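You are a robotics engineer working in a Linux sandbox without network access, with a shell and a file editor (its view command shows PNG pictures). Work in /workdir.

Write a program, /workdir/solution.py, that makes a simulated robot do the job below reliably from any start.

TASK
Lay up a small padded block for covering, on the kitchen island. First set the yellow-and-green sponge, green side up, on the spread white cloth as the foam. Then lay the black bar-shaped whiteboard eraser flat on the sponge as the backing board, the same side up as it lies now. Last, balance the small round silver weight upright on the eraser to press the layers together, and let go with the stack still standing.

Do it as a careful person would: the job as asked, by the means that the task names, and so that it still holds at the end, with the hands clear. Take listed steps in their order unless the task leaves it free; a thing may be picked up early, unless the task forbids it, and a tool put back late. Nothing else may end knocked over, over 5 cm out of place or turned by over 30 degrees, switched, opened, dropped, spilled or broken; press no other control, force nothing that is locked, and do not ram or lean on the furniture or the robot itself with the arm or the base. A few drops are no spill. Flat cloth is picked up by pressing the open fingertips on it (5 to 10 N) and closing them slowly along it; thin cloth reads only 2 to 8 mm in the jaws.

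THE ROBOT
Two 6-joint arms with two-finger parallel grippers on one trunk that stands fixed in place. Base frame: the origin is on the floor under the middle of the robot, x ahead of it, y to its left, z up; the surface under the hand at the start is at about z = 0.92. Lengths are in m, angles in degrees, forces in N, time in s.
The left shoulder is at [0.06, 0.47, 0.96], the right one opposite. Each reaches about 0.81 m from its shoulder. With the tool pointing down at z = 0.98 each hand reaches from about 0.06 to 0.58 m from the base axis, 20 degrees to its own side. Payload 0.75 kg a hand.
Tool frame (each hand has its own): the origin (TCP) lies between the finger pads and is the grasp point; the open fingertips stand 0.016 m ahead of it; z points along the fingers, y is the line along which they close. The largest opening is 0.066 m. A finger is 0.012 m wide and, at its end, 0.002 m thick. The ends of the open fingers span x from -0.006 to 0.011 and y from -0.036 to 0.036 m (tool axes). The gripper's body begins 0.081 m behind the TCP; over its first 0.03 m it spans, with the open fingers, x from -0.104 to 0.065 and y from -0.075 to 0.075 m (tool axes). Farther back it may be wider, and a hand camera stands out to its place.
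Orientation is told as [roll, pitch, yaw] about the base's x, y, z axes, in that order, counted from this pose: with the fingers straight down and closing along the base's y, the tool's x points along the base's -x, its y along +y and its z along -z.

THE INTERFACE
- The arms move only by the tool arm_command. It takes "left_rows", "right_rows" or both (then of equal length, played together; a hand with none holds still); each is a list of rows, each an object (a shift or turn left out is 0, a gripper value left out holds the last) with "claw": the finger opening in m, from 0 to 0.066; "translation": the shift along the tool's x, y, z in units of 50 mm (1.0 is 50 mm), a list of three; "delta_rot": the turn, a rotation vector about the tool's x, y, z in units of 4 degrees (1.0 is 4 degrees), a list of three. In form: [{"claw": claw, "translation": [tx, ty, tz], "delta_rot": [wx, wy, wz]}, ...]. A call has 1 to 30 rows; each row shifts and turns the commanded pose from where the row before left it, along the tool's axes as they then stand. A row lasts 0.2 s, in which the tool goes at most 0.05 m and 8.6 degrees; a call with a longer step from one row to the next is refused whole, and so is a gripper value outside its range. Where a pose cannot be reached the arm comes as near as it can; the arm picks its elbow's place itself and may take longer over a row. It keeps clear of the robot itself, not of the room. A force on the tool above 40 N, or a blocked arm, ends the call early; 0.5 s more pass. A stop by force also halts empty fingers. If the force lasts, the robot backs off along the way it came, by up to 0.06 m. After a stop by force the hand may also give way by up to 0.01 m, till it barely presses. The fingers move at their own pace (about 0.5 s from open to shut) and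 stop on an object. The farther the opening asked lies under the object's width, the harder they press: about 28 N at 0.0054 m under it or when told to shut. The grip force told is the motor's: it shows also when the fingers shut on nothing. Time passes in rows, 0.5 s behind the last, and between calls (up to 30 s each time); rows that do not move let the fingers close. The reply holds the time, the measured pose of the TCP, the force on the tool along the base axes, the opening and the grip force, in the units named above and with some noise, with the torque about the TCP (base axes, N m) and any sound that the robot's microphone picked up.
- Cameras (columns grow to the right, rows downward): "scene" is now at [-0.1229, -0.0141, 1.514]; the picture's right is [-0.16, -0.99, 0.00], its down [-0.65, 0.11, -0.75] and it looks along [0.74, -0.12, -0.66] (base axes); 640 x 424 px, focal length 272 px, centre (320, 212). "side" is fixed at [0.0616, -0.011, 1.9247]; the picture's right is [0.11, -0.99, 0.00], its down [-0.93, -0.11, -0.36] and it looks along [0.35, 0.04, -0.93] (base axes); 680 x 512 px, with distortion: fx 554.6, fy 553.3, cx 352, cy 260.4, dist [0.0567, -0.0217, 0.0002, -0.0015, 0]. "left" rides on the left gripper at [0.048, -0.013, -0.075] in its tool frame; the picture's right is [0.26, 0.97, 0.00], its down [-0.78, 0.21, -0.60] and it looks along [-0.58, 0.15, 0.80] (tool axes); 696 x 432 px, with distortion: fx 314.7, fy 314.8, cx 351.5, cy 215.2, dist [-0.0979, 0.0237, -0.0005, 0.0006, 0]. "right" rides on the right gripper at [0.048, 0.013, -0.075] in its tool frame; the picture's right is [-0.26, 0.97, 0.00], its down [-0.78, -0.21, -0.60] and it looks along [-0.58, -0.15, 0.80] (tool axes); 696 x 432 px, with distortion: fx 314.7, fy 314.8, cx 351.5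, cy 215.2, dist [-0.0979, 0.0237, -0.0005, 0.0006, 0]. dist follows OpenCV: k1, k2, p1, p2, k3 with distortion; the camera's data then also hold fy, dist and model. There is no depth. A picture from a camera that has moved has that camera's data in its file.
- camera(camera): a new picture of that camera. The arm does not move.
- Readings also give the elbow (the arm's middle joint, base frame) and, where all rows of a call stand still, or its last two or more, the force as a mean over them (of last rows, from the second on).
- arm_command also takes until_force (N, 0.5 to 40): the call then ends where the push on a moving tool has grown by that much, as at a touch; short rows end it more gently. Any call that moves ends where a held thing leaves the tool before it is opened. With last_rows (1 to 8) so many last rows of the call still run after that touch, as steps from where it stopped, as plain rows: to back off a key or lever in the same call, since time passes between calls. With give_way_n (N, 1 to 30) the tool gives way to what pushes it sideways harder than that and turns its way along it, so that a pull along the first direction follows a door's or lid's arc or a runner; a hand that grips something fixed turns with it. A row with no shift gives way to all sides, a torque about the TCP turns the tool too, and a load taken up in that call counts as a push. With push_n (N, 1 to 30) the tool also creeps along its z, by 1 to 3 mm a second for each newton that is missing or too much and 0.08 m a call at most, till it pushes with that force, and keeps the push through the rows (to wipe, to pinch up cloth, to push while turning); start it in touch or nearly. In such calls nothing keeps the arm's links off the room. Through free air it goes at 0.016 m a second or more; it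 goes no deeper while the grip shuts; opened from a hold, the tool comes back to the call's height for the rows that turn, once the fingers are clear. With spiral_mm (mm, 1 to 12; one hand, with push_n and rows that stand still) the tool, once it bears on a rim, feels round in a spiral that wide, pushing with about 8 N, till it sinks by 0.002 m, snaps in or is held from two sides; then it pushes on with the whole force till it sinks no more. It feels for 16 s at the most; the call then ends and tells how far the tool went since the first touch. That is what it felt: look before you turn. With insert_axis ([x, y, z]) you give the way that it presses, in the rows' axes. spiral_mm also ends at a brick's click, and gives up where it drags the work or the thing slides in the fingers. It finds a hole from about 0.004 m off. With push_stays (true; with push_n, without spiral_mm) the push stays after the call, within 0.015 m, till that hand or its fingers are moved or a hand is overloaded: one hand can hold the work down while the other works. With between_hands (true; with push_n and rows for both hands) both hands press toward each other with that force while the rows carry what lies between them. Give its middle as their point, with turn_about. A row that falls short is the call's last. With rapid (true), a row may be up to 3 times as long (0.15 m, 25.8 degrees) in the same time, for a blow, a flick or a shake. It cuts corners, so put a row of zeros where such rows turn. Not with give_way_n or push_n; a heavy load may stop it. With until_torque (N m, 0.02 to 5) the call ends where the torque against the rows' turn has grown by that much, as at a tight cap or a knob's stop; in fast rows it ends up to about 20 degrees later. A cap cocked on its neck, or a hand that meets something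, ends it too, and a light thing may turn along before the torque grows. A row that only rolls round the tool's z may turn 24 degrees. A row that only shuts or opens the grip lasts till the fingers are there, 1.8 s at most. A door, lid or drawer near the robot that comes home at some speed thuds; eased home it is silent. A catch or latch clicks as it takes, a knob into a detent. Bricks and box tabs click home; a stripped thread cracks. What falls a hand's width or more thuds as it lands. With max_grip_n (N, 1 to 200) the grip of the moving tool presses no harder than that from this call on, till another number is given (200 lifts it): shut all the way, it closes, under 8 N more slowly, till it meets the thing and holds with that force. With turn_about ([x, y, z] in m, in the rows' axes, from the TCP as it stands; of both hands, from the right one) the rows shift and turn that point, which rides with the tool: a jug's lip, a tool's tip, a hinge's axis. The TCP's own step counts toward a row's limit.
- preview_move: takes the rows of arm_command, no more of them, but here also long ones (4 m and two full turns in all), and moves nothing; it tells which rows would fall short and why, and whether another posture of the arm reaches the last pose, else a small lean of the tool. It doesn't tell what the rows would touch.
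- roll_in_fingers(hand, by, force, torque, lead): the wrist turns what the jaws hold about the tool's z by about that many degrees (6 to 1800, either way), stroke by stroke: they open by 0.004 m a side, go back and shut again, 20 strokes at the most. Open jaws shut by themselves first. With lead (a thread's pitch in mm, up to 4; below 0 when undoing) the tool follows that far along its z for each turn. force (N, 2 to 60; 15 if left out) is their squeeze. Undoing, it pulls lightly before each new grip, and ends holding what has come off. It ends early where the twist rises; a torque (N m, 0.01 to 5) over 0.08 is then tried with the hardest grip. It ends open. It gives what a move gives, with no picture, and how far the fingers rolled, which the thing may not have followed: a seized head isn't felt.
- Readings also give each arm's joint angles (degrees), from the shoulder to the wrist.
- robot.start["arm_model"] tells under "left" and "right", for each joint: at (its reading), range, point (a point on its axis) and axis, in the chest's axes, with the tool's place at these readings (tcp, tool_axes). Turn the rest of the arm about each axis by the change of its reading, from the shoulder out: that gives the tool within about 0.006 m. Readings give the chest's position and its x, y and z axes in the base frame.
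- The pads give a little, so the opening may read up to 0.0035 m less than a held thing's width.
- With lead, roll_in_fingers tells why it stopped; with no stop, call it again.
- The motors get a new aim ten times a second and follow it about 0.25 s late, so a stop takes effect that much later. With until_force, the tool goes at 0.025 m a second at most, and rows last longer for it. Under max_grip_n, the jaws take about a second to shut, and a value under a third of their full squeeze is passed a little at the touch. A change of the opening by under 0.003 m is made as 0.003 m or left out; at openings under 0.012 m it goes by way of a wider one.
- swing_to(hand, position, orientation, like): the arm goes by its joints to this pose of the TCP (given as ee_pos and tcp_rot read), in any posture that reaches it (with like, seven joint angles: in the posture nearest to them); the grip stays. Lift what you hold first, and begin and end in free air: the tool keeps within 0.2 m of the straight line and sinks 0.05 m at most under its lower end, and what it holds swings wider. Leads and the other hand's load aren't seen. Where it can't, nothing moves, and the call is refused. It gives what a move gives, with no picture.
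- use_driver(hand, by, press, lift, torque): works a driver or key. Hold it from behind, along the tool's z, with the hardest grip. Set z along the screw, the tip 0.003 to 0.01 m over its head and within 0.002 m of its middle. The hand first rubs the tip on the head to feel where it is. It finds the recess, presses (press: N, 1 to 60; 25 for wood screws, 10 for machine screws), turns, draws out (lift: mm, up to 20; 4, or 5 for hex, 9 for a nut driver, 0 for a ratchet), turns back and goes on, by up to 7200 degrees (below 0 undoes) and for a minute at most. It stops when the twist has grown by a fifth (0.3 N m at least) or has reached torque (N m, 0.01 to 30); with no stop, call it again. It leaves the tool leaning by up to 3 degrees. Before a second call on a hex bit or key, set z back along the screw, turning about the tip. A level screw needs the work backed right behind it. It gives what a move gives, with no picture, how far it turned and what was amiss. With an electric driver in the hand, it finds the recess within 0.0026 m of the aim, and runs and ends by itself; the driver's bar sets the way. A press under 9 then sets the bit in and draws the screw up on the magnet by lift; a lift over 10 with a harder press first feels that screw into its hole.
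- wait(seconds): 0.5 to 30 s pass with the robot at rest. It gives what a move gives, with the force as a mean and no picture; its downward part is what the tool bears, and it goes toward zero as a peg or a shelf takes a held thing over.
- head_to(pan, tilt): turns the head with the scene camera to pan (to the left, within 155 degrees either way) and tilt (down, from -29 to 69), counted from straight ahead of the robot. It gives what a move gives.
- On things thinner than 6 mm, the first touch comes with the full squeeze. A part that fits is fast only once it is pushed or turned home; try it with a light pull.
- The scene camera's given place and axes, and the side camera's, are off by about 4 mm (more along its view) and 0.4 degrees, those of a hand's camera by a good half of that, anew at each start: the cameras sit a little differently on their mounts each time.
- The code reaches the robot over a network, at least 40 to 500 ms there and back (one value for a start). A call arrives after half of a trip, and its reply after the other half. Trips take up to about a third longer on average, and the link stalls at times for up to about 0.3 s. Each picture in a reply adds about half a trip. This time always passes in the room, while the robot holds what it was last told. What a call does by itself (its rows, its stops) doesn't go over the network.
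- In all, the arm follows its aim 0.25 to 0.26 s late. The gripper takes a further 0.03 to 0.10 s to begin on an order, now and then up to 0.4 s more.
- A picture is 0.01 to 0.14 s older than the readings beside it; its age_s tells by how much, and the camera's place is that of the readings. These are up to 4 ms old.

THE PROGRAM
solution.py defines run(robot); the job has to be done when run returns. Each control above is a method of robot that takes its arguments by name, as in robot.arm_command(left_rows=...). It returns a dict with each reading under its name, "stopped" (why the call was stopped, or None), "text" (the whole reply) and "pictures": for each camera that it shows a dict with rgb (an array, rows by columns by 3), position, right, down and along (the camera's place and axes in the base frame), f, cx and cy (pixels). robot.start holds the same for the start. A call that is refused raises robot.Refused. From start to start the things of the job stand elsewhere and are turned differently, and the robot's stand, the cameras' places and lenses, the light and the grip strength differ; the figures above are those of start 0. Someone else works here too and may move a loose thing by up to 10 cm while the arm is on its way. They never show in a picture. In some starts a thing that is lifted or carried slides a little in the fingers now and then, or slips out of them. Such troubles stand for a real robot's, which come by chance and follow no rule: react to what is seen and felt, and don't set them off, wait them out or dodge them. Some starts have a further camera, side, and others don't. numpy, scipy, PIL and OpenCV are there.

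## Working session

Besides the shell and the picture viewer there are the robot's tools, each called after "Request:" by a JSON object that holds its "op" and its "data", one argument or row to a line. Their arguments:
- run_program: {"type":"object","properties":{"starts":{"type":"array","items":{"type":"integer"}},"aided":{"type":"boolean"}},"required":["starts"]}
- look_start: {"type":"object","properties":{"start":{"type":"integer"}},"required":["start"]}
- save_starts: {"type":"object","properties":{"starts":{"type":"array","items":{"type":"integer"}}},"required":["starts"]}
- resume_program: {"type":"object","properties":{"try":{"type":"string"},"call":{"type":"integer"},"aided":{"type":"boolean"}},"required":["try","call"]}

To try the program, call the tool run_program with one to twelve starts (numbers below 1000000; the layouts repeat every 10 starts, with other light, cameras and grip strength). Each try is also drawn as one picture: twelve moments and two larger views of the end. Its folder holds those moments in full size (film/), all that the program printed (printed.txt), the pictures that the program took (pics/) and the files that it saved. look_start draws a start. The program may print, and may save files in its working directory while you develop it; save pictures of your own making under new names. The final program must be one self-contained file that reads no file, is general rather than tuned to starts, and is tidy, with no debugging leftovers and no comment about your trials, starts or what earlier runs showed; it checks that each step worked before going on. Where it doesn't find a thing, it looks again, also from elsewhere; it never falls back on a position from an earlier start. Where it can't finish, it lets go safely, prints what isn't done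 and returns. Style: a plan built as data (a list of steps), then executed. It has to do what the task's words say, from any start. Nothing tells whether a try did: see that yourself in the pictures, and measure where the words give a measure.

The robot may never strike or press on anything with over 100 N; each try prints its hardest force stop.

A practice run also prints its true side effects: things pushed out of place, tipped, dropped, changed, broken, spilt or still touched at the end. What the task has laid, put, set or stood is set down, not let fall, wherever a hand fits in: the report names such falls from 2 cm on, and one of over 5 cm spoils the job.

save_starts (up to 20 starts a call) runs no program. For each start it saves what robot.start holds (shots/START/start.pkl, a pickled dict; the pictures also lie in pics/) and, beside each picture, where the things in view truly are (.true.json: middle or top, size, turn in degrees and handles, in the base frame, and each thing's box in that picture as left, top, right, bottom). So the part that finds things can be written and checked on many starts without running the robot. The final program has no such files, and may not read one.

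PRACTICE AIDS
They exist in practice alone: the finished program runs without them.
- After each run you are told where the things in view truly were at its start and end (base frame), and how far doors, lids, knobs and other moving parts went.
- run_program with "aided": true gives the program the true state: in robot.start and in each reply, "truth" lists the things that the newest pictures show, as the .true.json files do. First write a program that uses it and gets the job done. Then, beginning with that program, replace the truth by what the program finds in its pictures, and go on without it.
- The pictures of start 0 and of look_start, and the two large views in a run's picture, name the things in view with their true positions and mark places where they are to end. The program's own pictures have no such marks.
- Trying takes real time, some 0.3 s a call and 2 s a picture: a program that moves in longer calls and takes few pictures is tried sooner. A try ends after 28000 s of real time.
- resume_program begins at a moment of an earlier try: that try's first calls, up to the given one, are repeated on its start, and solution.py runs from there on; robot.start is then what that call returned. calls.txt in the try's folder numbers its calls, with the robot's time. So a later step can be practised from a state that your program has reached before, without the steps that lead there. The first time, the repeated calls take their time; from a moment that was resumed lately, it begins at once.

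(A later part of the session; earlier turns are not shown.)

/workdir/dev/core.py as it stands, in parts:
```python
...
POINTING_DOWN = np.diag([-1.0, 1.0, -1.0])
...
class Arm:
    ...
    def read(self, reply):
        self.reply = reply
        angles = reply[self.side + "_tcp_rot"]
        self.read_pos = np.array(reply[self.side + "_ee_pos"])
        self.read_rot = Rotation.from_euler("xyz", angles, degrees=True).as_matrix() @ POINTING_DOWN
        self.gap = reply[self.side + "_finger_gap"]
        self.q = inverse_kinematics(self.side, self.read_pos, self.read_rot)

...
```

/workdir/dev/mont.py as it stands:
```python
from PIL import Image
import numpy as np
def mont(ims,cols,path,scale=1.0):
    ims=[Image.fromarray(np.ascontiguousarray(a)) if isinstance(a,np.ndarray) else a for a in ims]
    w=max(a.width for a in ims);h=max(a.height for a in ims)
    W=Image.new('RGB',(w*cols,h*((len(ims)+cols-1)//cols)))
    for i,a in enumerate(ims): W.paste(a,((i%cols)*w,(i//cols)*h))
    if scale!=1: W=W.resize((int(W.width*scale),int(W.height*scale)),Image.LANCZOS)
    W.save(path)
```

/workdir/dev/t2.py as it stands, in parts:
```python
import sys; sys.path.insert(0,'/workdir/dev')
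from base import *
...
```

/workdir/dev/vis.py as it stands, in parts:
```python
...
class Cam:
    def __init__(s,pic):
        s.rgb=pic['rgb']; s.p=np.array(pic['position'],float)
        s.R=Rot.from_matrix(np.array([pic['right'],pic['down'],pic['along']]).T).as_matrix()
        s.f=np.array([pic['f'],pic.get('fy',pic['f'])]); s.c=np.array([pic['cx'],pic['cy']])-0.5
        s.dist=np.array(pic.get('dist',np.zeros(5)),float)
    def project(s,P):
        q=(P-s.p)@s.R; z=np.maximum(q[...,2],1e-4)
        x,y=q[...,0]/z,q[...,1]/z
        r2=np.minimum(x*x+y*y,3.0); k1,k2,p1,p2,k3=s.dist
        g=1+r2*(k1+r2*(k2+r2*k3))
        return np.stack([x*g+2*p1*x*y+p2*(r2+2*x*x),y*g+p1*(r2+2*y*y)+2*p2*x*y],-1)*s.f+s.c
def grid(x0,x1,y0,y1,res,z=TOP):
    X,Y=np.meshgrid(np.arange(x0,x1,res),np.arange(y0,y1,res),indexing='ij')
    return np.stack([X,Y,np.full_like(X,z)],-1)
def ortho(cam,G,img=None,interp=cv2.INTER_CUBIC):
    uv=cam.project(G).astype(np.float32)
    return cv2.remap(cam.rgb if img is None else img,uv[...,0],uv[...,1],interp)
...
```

View /workdir/pics/m0.png

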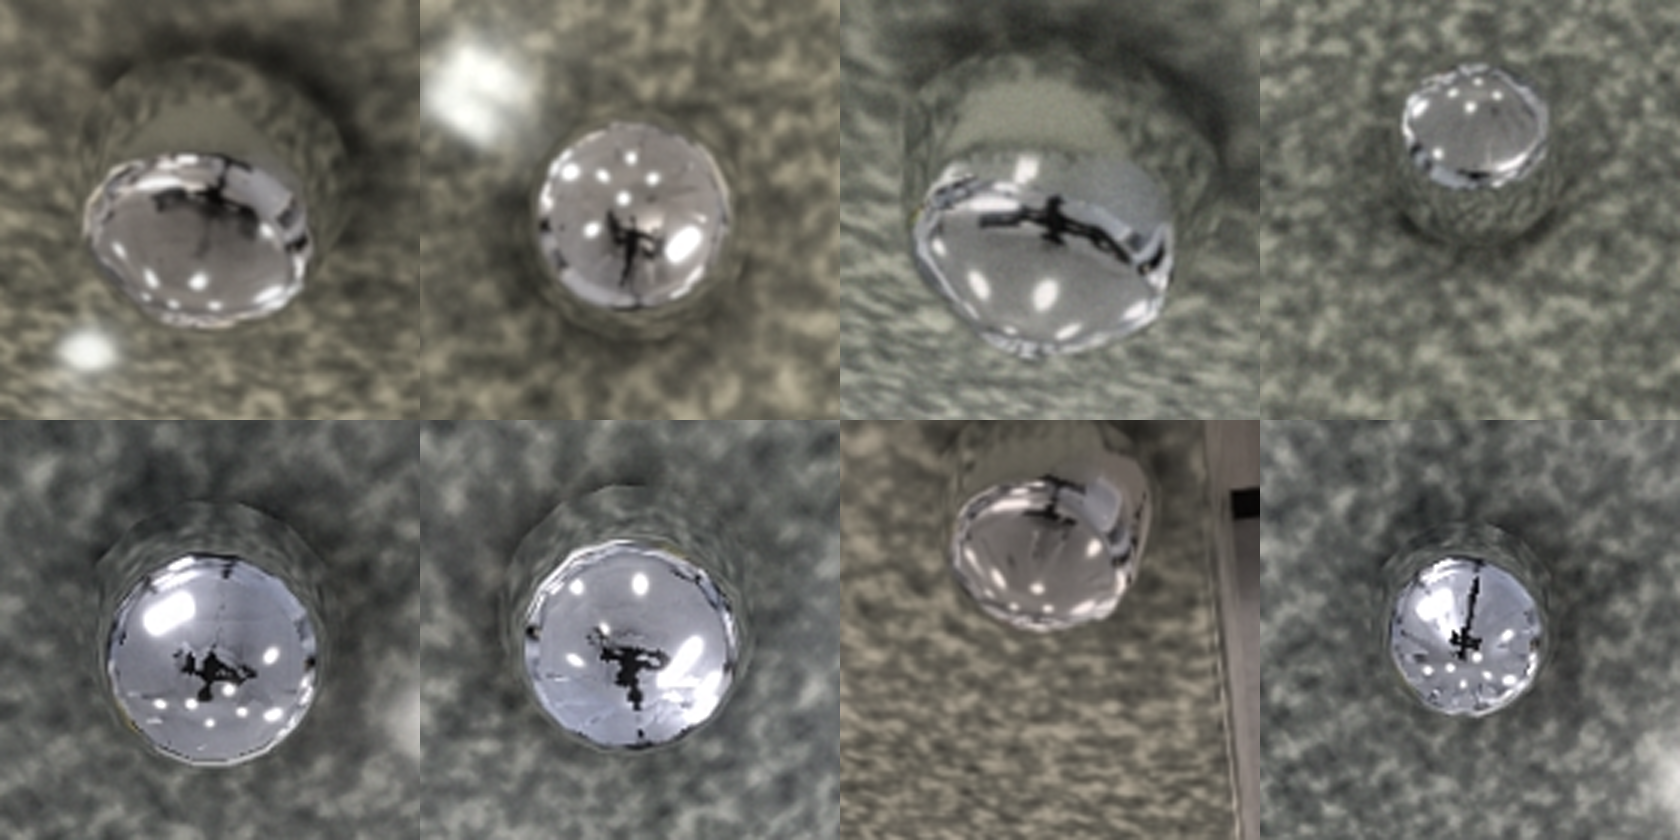

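View /workdir/pics/m1.png

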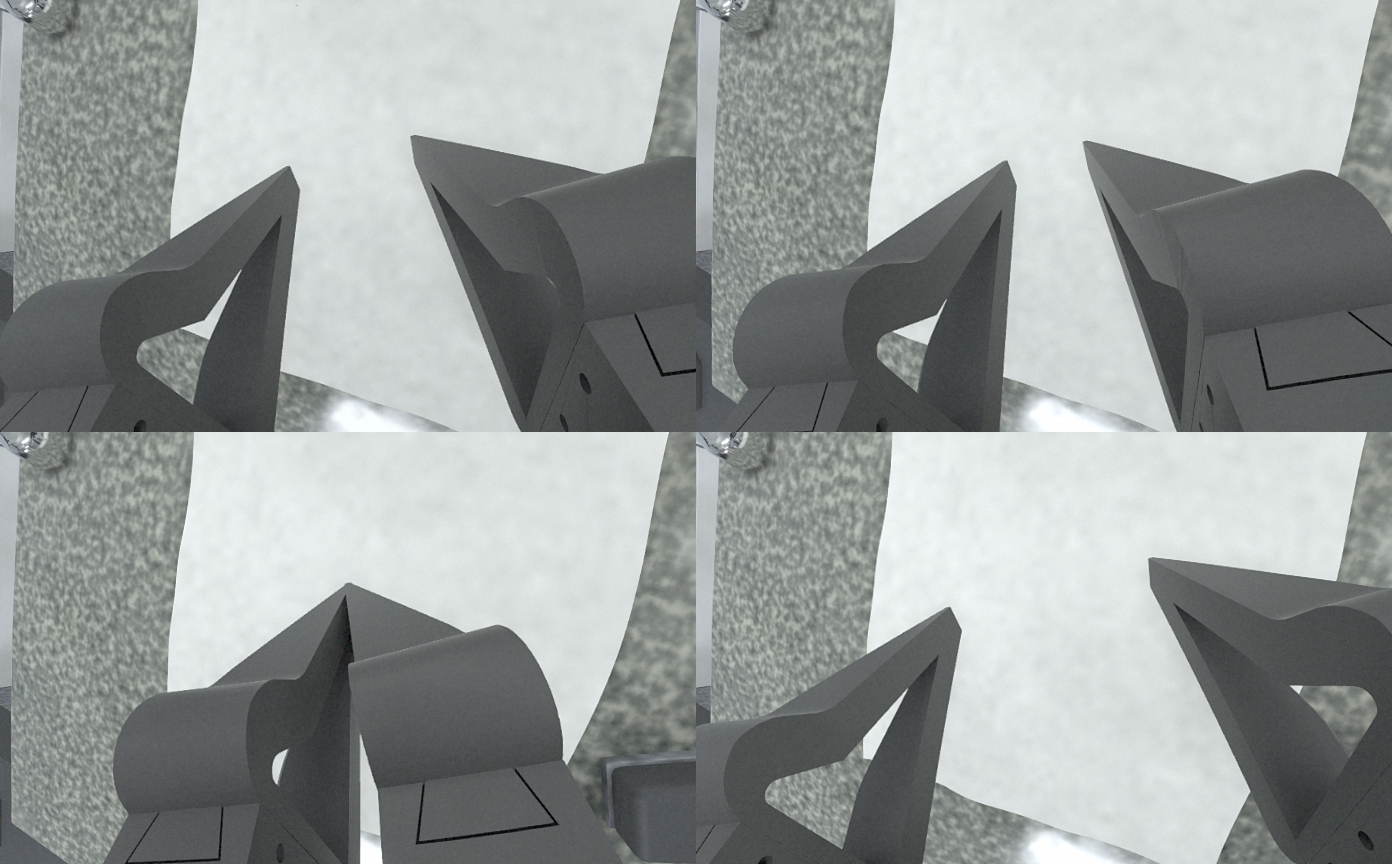

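Request:
{"op": "save_starts", "data": {
  "starts": [20,21,22,23,24,25,26,27,28,29,30,31,32,33,34,35,36,37,38,39]
}}

```text
shots/20: start.pkl, pics/000_scene.true.json, pics/000_right.true.json, pics/000_left.true.json, pics/000_side.true.json
shots/21: start.pkl, pics/000_scene.true.json, pics/000_right.true.json, pics/000_left.true.json, pics/000_side.true.json
shots/22: start.pkl, pics/000_scene.true.json, pics/000_right.true.json, pics/000_left.true.json, pics/000_side.true.json
shots/23: start.pkl, pics/000_scene.true.json, pics/000_right.true.json, pics/000_left.true.json, pics/000_side.true.json
shots/24: start.pkl, pics/000_scene.true.json, pics/000_right.true.json, pics/000_left.true.json, pics/000_side.true.json
shots/25: start.pkl, pics/000_scene.true.json, pics/000_right.true.json, pics/000_left.true.json, pics/000_side.true.json
shots/26: start.pkl, pics/000_scene.true.json, pics/000_right.true.json, pics/000_left.true.json, pics/000_side.true.json
shots/27: start.pkl, pics/000_scene.true.json, pics/000_right.true.json, pics/000_left.true.json, pics/000_side.true.json
shots/28: start.pkl, pics/000_scene.true.json, pics/000_right.true.json, pics/000_left.true.json, pics/000_side.true.json
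shots/29: start.pkl, pics/000_scene.true.json, pics/000_right.true.json, pics/000_left.true.json, pics/000_side.true.json
shots/30: start.pkl, pics/000_scene.true.json, pics/000_right.true.json, pics/000_left.true.json, pics/000_side.true.json
shots/31: start.pkl, pics/000_scene.true.json, pics/000_right.true.json, pics/000_left.true.json, pics/000_side.true.json
shots/32: start.pkl, pics/000_scene.true.json, pics/000_right.true.json, pics/000_left.true.json, pics/000_side.true.json
shots/33: start.pkl, pics/000_scene.true.json, pics/000_right.true.json, pics/000_left.true.json, pics/000_side.true.json
shots/34: start.pkl, pics/000_scene.true.json, pics/000_right.true.json, pics/000_left.true.json, pics/000_side.true.json
shots/35: start.pkl, pics/000_scene.true.json, pics/000_right.true.json, pics/000_left.true.json, pics/000_side.true.json
shots/36: start.pkl, pics/000_scene.true.json, pics/000_right.true.json, pics/000_left.true.json, pics/000_side.true.json
shots/37: start.pkl, pics/000_scene.true.json, pics/000_right.true.json, pics/000_left.true.json, pics/000_side.true.json
shots/38: start.pkl, pics/000_scene.true.json, pics/000_right.true.json, pics/000_left.true.json, pics/000_side.true.json
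shots/39: start.pkl, pics/000_scene.true.json, pics/000_right.true.json, pics/000_left.true.json, pics/000_side.true.json
```

Request:
{"op": "save_starts", "data": {
  "starts": [40,41,42,43,44,45,46,47,48,49,50,51,52,53,54,55,56,57,58,59]
}}

```text
shots/40: start.pkl, pics/000_scene.true.json, pics/000_right.true.json, pics/000_left.true.json, pics/000_side.true.json
shots/41: start.pkl, pics/000_scene.true.json, pics/000_right.true.json, pics/000_left.true.json, pics/000_side.true.json
shots/42: start.pkl, pics/000_scene.true.json, pics/000_right.true.json, pics/000_left.true.json, pics/000_side.true.json
shots/43: start.pkl, pics/000_scene.true.json, pics/000_right.true.json, pics/000_left.true.json, pics/000_side.true.json
shots/44: start.pkl, pics/000_scene.true.json, pics/000_right.true.json, pics/000_left.true.json, pics/000_side.true.json
shots/45: start.pkl, pics/000_scene.true.json, pics/000_right.true.json, pics/000_left.true.json, pics/000_side.true.json
shots/46: start.pkl, pics/000_scene.true.json, pics/000_right.true.json, pics/000_left.true.json, pics/000_side.true.json
shots/47: start.pkl, pics/000_scene.true.json, pics/000_right.true.json, pics/000_left.true.json, pics/000_side.true.json
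shots/48: start.pkl, pics/000_scene.true.json, pics/000_right.true.json, pics/000_left.true.json, pics/000_side.true.json
shots/49: start.pkl, pics/000_scene.true.json, pics/000_right.true.json, pics/000_left.true.json, pics/000_side.true.json
shots/50: start.pkl, pics/000_scene.true.json, pics/000_right.true.json, pics/000_left.true.json, pics/000_side.true.json
shots/51: start.pkl, pics/000_scene.true.json, pics/000_right.true.json, pics/000_left.true.json, pics/000_side.true.json
shots/52: start.pkl, pics/000_scene.true.json, pics/000_right.true.json, pics/000_left.true.json, pics/000_side.true.json
shots/53: start.pkl, pics/000_scene.true.json, pics/000_right.true.json, pics/000_left.true.json, pics/000_side.true.json
shots/54: start.pkl, pics/000_scene.true.json, pics/000_right.true.json, pics/000_left.true.json, pics/000_side.true.json
shots/55: start.pkl, pics/000_scene.true.json, pics/000_right.true.json, pics/000_left.true.json, pics/000_side.true.json
shots/56: start.pkl, pics/000_scene.true.json, pics/000_right.true.json, pics/000_left.true.json, pics/000_side.true.json
shots/57: start.pkl, pics/000_scene.true.json, pics/000_right.true.json, pics/000_left.true.json, pics/000_side.true.json
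shots/58: start.pkl, pics/000_scene.true.json, pics/000_right.true.json, pics/000_left.true.json, pics/000_side.true.json
shots/59: start.pkl, pics/000_scene.true.json, pics/000_right.true.json, pics/000_left.true.json, pics/000_side.true.json
```

```bash
cd /workdir; python3 - <<'E'
import pickle,glob,numpy as np
for s in range(60):
    try: d=pickle.load(open(f'shots/{s}/start.pkl','rb'))
    except Exception as e: print(s,e); continue
    p=d['pictures']
    if 'side' not in p or p['right']['f']!=314.7 or p['scene']['rgb'].shape!=(424,640,3) or 'dist' in p['scene']: print(s,list(p),p['right']['f'])
fs=[pickle.load(open(f,'rb'))['pictures']['scene']['f'] for f in glob.glob('shots/*/start.pkl')]
print(min(fs),max(fs),len(fs))
E
```

```text
238.5 332.1 60
```

```bash
cd /workdir; ls dev runs shots | tr '\n' ' '; echo; python3 - <<'E'
import sys; sys.path.insert(0,'/workdir/dev')
from mont import *; import pickle, cv2, numpy as np
out=[]
for side in ['right','left']:
    acc=0;ims=[]
    for s in range(60):
        d=pickle.load(open(f'shots/{s}/start.pkl','rb'))
        a=d['pictures'][side]['rgb'].astype(np.float32).mean(2)
        ims.append(a)
    m=np.mean([np.log(a+8) for a in ims],0)
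    m=(m-m.min())/(m.max()-m.min())*255
    out.append(np.repeat(m.astype(np.uint8)[...,None],3,2))
mont(out,2,'pics/m0.png')
from core import *
for s in [0,7,33]:
    d=pickle.load(open(f'shots/{s}/start.pkl','rb'))
    for side in ['right','left']:
        p=d['pictures'][side]; R=Rotation.from_euler('xyz',d[side+'_tcp_rot'],degrees=True).as_matrix()@POINTING_DOWN
        print(side,np.round(R.T@(p['position']-d[side+'_ee_pos']),4),np.round(np.array([p['right'],p['down'],p['along']])@R,3).tolist(),p['cx'],p['cy'],p['dist'])
E
```

```text
dev: base.py core.py mont.py t1.py t2.py vis.py  runs: 002_start0 003_start0 003_start1 003_start5 004_start14 004_start2 004_start3 005_start0 005_start2 005_start4 005_start9  shots: 0 1 10 11 12 13 14 15 16 17 18 19 2 20 21 22 23 24 25 26 27 28 29 3 30 31 32 33 34 35 36 37 38 39 4 40 41 42 43 44 45 46 47 48 49 5 50 51 52 53 54 55 56 57 58 59 6 7 8 9 
right [ 0.0471  0.0125 -0.0751] [[-0.257, 0.967, 0.001], [-0.776, -0.205, -0.596], [-0.576, -0.154, 0.803]] 351.5 215.2 [-0.0979  0.0237 -0.0005  0.0006  0.    ]
left [ 0.0464 -0.013  -0.0755] [[0.256, 0.967, -0.0], [-0.777, 0.205, -0.596], [-0.576, 0.153, 0.803]] 351.5 215.2 [-0.0979  0.0237 -0.0005  0.0006  0.    ]
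right [ 0.048   0.0124 -0.0751] [[-0.255, 0.967, 0.0], [-0.776, -0.204, -0.597], [-0.577, -0.152, 0.803]] 351.5 215.2 [-0.0979  0.0237 -0.0005  0.0006  0.    ]
left [ 0.0485 -0.013  -0.0755] [[0.258, 0.966, -0.001], [-0.776, 0.207, -0.596], [-0.576, 0.154, 0.803]] 351.5 215.2 [-0.0979  0.0237 -0.0005  0.0006  0.    ]
right [ 0.0476  0.0123 -0.0751] [[-0.254, 0.967, -0.001], [-0.775, -0.204, -0.598], [-0.578, -0.151, 0.802]] 351.5 215.2 [-0.0979  0.0237 -0.0005  0.0006  0.    ]
left [ 0.0473 -0.0135 -0.0755] [[0.258, 0.966, -0.0], [-0.775, 0.207, -0.597], [-0.577, 0.154, 0.802]] 351.5 215.2 [-0.0979  0.0237 -0.0005  0.0006  0.    ]
```

View /workdir/pics/m0.png

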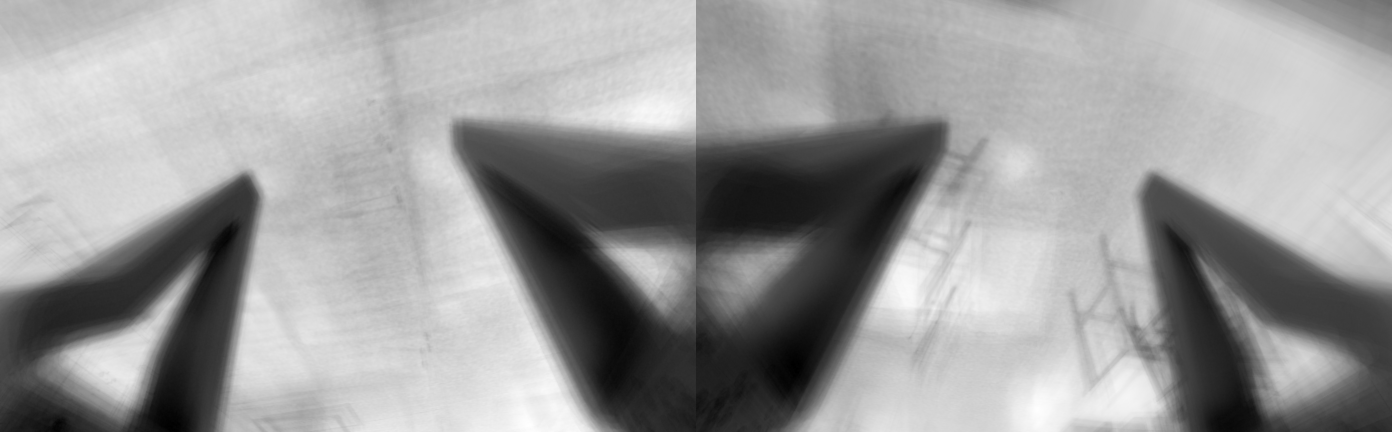

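```bash
cd /workdir; cat > dev/t3.py <<'E'
import sys; sys.path.insert(0,'/workdir/dev')
from core import *; from vis import Cam; import pickle
np.set_printoptions(precision=4,suppress=True,linewidth=200)
log=pickle.load(open('/workdir/runs/005_start4/log.pkl','rb'))[0]
E=[e for e in log if e['tag']=='claw']
def toolcam(pic,pos,rot):
    c=Cam(pic); c.p=rot.T@(c.p-pos); c.R=rot.T@c.R; return c
cams=[toolcam(e['pic'],e['pos'],e['rot']) for e in E]; gaps=[e['gap'] for e in E]
# hand-read pixel marks: (picture, finger sign, u, v)
marks={'tip+':[(0,-1,289,166),(1,-1,310,161),(2,-1,347,151),(3,-1,251,175),(0,1,412,136),(1,1,389,142),(3,1,453,126)],
'tip-':[(0,-1,299,189),(1,-1,320,185),(3,-1,265,197),(0,1,415,163),(3,1,457,156)],
'knuckle_near':[(2,1,350,231),(1,1,446,214),(0,1,520,198)],
'knuckle_far':[(2,1,500,194),(1,1,615,171)],
'knuckle_near_base':[(2,1,381,355),(1,1,510,335),(0,1,584,322)],
'knuckle_far_base':[(2,1,563,329)],
'hole':[(0,-1,280,216),(1,-1,306,211),(3,-1,241,224),(0,1,432,183),(1,1,405,191),(3,1,479,172)],
'innerbase':[(0,1,530,425),(3,1,596,421)]}
for k,M in marks.items():
    if len(M)<2: continue
    f=lambda x:np.concatenate([cams[i].project(np.array([x[0],s*(gaps[i]/2+x[1]),x[2]]))-[u,v] for i,s,u,v in M])
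    r=least_squares(f,[0,0,0]); print(k,r.x,np.abs(r.fun).max())
print(cams[0].p)
E
python3 dev/t3.py
```

```text
tip+ [0.0065 0.0005 0.0173] 1.190886838617132
tip- [-0.0035  0.0005  0.0181] 2.015080670780037
knuckle_near [ 0.0246  0.0053 -0.0456] 6.4731319022565685
knuckle_far [ 0.0259  0.0231 -0.0461] 1.3707399553644564
knuckle_near_base [ 0.0183  0.0073 -0.0581] 0.9896471762690453
hole [ 0.0002  0.002  -0.0015] 2.6789903596546196
innerbase [-0.0299  0.0095 -0.0526] 3.137663585461439
[ 0.0484  0.0122 -0.0747]
```

```bash
cd /workdir; cat > dev/t3.py <<'E'
import sys; sys.path.insert(0,'/workdir/dev')
from core import *; from vis import Cam; import pickle
from mont import mont
np.set_printoptions(precision=4,suppress=True,linewidth=200)
def toolcam(pic,pos,rot):
    c=Cam(pic); c.p=rot.T@(c.p-pos); c.R=rot.T@c.R; return c
views=[] # cam,gap,group
g=0
for s in range(60):
    d=pickle.load(open(f'/workdir/shots/{s}/start.pkl','rb'))
    for side in ['right','left']:
        R=Rotation.from_euler('xyz',d[side+'_tcp_rot'],degrees=True).as_matrix()@POINTING_DOWN
        views.append((toolcam(d['pictures'][side],np.array(d[side+'_ee_pos']),R),0.0659,g,side)); g+=1
for s in (0,2,4,9):
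    log=pickle.load(open(f'/workdir/runs/005_start{s}/log.pkl','rb'))[0]
    for e in log:
        if e['tag']=='claw' and e['gap']>0.03: views.append((toolcam(e['pic'],e['pos'],e['rot']),e['gap'],g,e['side']))
    g+=1
def edges(F,P,N,span,w=3):
    t=np.arange(-span-w,span+w+1,dtype=np.float32)
    T=N[:,::-1]*[1,-1]
    S=0
    for o in (-2,0,2):
        uv=(P[:,None]+t[None,:,None]*N[:,None]+o*T[:,None]).astype(np.float32)
        S=S+cv2.remap(F,uv[...,0],uv[...,1],cv2.INTER_LINEAR,borderMode=cv2.BORDER_REPLICATE)/3
    k=np.concatenate([np.linspace(0.3,1,w),[0],-np.linspace(1,0.3,w)]); k/=k[:w].sum()
    Rr=np.array([np.correlate(s,k,'valid') for s in S])
    i=np.clip(Rr.argmax(1),1,2*span-1); n=np.arange(len(P))
    a,b,c=Rr[n,i-1],Rr[n,i],Rr[n,i+1]
    return i-span+np.clip(0.5*(a-c)/(a+c-2*b-1e-9),-1,1),b
M0=np.array([[0.016,0.016,-0.02],[0.0065,0.0012,0.017],[0.0065,0.0003,0.017],[-0.0035,0.0003,0.018],[-0.0035,0.0003,0.018],[-0.02,0.0003,-0.04]])
def pts(M,gap):
    out=[];d=[]
    for sg in (-1,1):
        Q=(M+[0,gap/2,0])*[1,sg,1]
        for k,n in ((0,14),(2,5),(4,14)):
            t=np.linspace(0.15,0.85,n)[:,None] if n==5 else np.linspace(0.05,0.95,n)[:,None]
            out.append(Q[k]+t*(Q[k+1]-Q[k])); d.append(np.tile(sg*(Q[k+1]-Q[k]),(n,1)))
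    return np.concatenate(out),np.concatenate(d)
Fs=[-np.log(v[0].rgb.astype(np.float32).mean(2)+15) for v in views]
M=M0.copy(); off=np.zeros((g,3))
for span in (24,10,5,3,3):
    obs=[]
    for (c,gap,gi,side),F in zip(views,Fs):
        P,D=pts(M,gap); uv=c.project(P-off[gi]); T=c.project(P-off[gi]+D*0.01)-uv; T/=np.linalg.norm(T,axis=1)[:,None]
        N=T[:,::-1]*[-1,1]
        o,st=edges(F,uv,N,span); ok=(st>0.15)&(uv[:,0]>8)&(uv[:,0]<688)&(uv[:,1]<424)
        obs.append((uv+o[:,None]*N,N,ok))
    def res(x):
        M=x[:18].reshape(6,3); O=x[18:].reshape(-1,3); r=[]
        for (c,gap,gi,side),(uv,N,ok) in zip(views,obs):
            r.append(((c.project(pts(M,gap)[0]-O[gi])-uv)*N).sum(1)*ok)
        return np.concatenate(r+[O.ravel()/0.002,(M-M0).ravel()/0.002])
    import scipy.sparse as sp
    S=sp.lil_matrix((66*len(views)+3*g+18,18+3*g),dtype=int)
    S[:,:18]=1
    for i,v in enumerate(views): S[66*i:66*i+66,18+3*v[2]:21+3*v[2]]=1
    for i in range(3*g): S[66*len(views)+i,18+i]=1
    r=least_squares(res,np.concatenate([M.ravel(),off.ravel()]),loss='soft_l1',jac_sparsity=S,x_scale=0.001,max_nfev=15)
    M=r.x[:18].reshape(6,3); off=r.x[18:].reshape(-1,3)
    print(span,np.median(np.abs(r.fun[:66*len(views)])),np.mean([o[2].mean() for o in obs]))
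print(M); print(off.mean(0),off.std(0),np.abs(off).max(0)); print(off[:120:2].mean(0),off[1:120:2].mean(0))
ims=[]
for i in (0,1,6,121):
    c,gap,gi,side=views[i]; a=c.rgb.copy()
    for u,v in c.project(pts(M,gap)[0]-off[gi]): cv2.circle(a,(int(round(u)),int(round(v))),1,(255,0,0),-1)
    ims.append(a)
mont(ims,2,'/workdir/pics/m0.png')
E
time python3 dev/t3.py
```

```text
24 0.35147204224141365 0.9758522727272727
10 0.20937476742636163 0.9778645833333333
5 0.19492107489260957 0.9708806818181819
3 0.18822460739587915 0.9653172348484849
3 0.1873456910865377 0.9651988636363636
[[ 0.0156  0.0178 -0.0195]
 [ 0.0077  0.0028  0.0178]
 [ 0.0066  0.0001  0.0163]
 [-0.0033  0.0001  0.0152]
 [-0.0008 -0.0001  0.0174]
 [-0.0211  0.0055 -0.0392]]
[ 0.0001 -0.0003 -0.0001] [0.0023 0.0015 0.0028] [0.0088 0.0044 0.0167]
[ 0.     -0.0004 -0.0001] [ 0.0001 -0.0002  0.    ]
real	0m16.791s
user	0m16.440s
sys	0m0.452s
```

View /workdir/pics/m0.png

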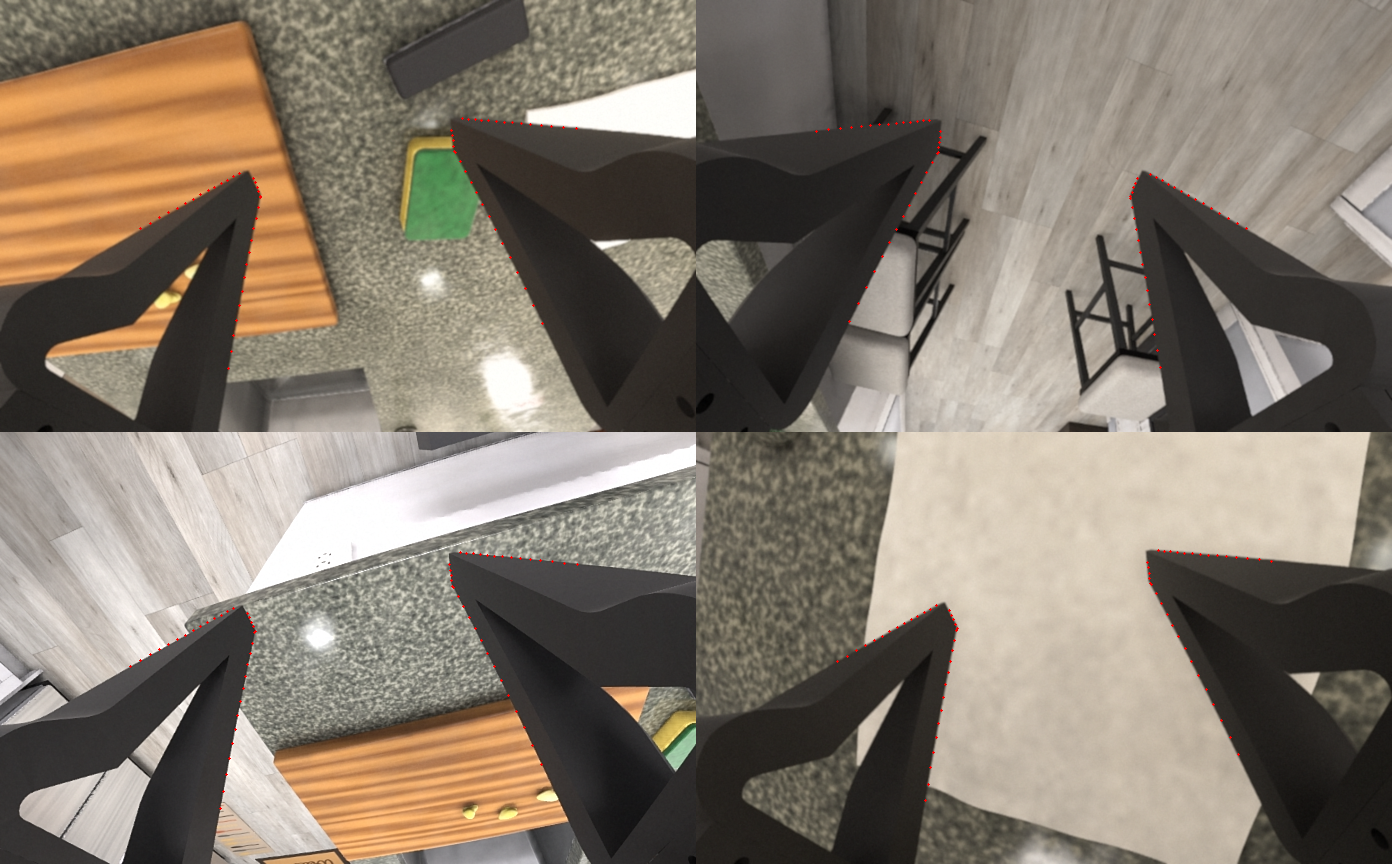

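```bash
cd /workdir; cat > dev/t4.py <<'E'
import sys; sys.path.insert(0,'/workdir/dev')
from vis import *; from mont import mont
G=grid(0.15,0.9,-0.5,0.42,0.002)
ims=[]
for s in map(int,sys.argv[1:]):
    d=pickle.load(open(f'/workdir/shots/{s}/start.pkl','rb'))
    c=Cam(d['pictures']['scene'])
    l=np.log(c.rgb.astype(np.float32)+10)
    F=np.stack([l.mean(2),l[...,1]-(l[...,0]+l[...,2])/2,l[...,0]-l[...,2]],-1)
    O=ortho(c,G,F,cv2.INTER_LINEAR)
    k=(G[...,0]>0.3)&(np.abs(G[...,1])<0.15)
    med=np.median(O[k],0); print(s,med)
    O=O-med
    ims+=[ortho(c,G)[::-1,::-1]]+[np.repeat(np.clip(128+O[::-1,::-1,i]*g,0,255).astype(np.uint8)[...,None],3,2) for i,g in enumerate([120,1200,500])]
mont(ims,4,'/workdir/pics/m0.png',0.9)
E
python3 dev/t4.py 0 8 13 23
```

```text
0 [4.779091   0.03977459 0.14423218]
8 [4.884115   0.0605109  0.04919313]
13 [4.9803643  0.03254227 0.04775969]
23 [ 5.0049496   0.03618098 -0.00751583]
```

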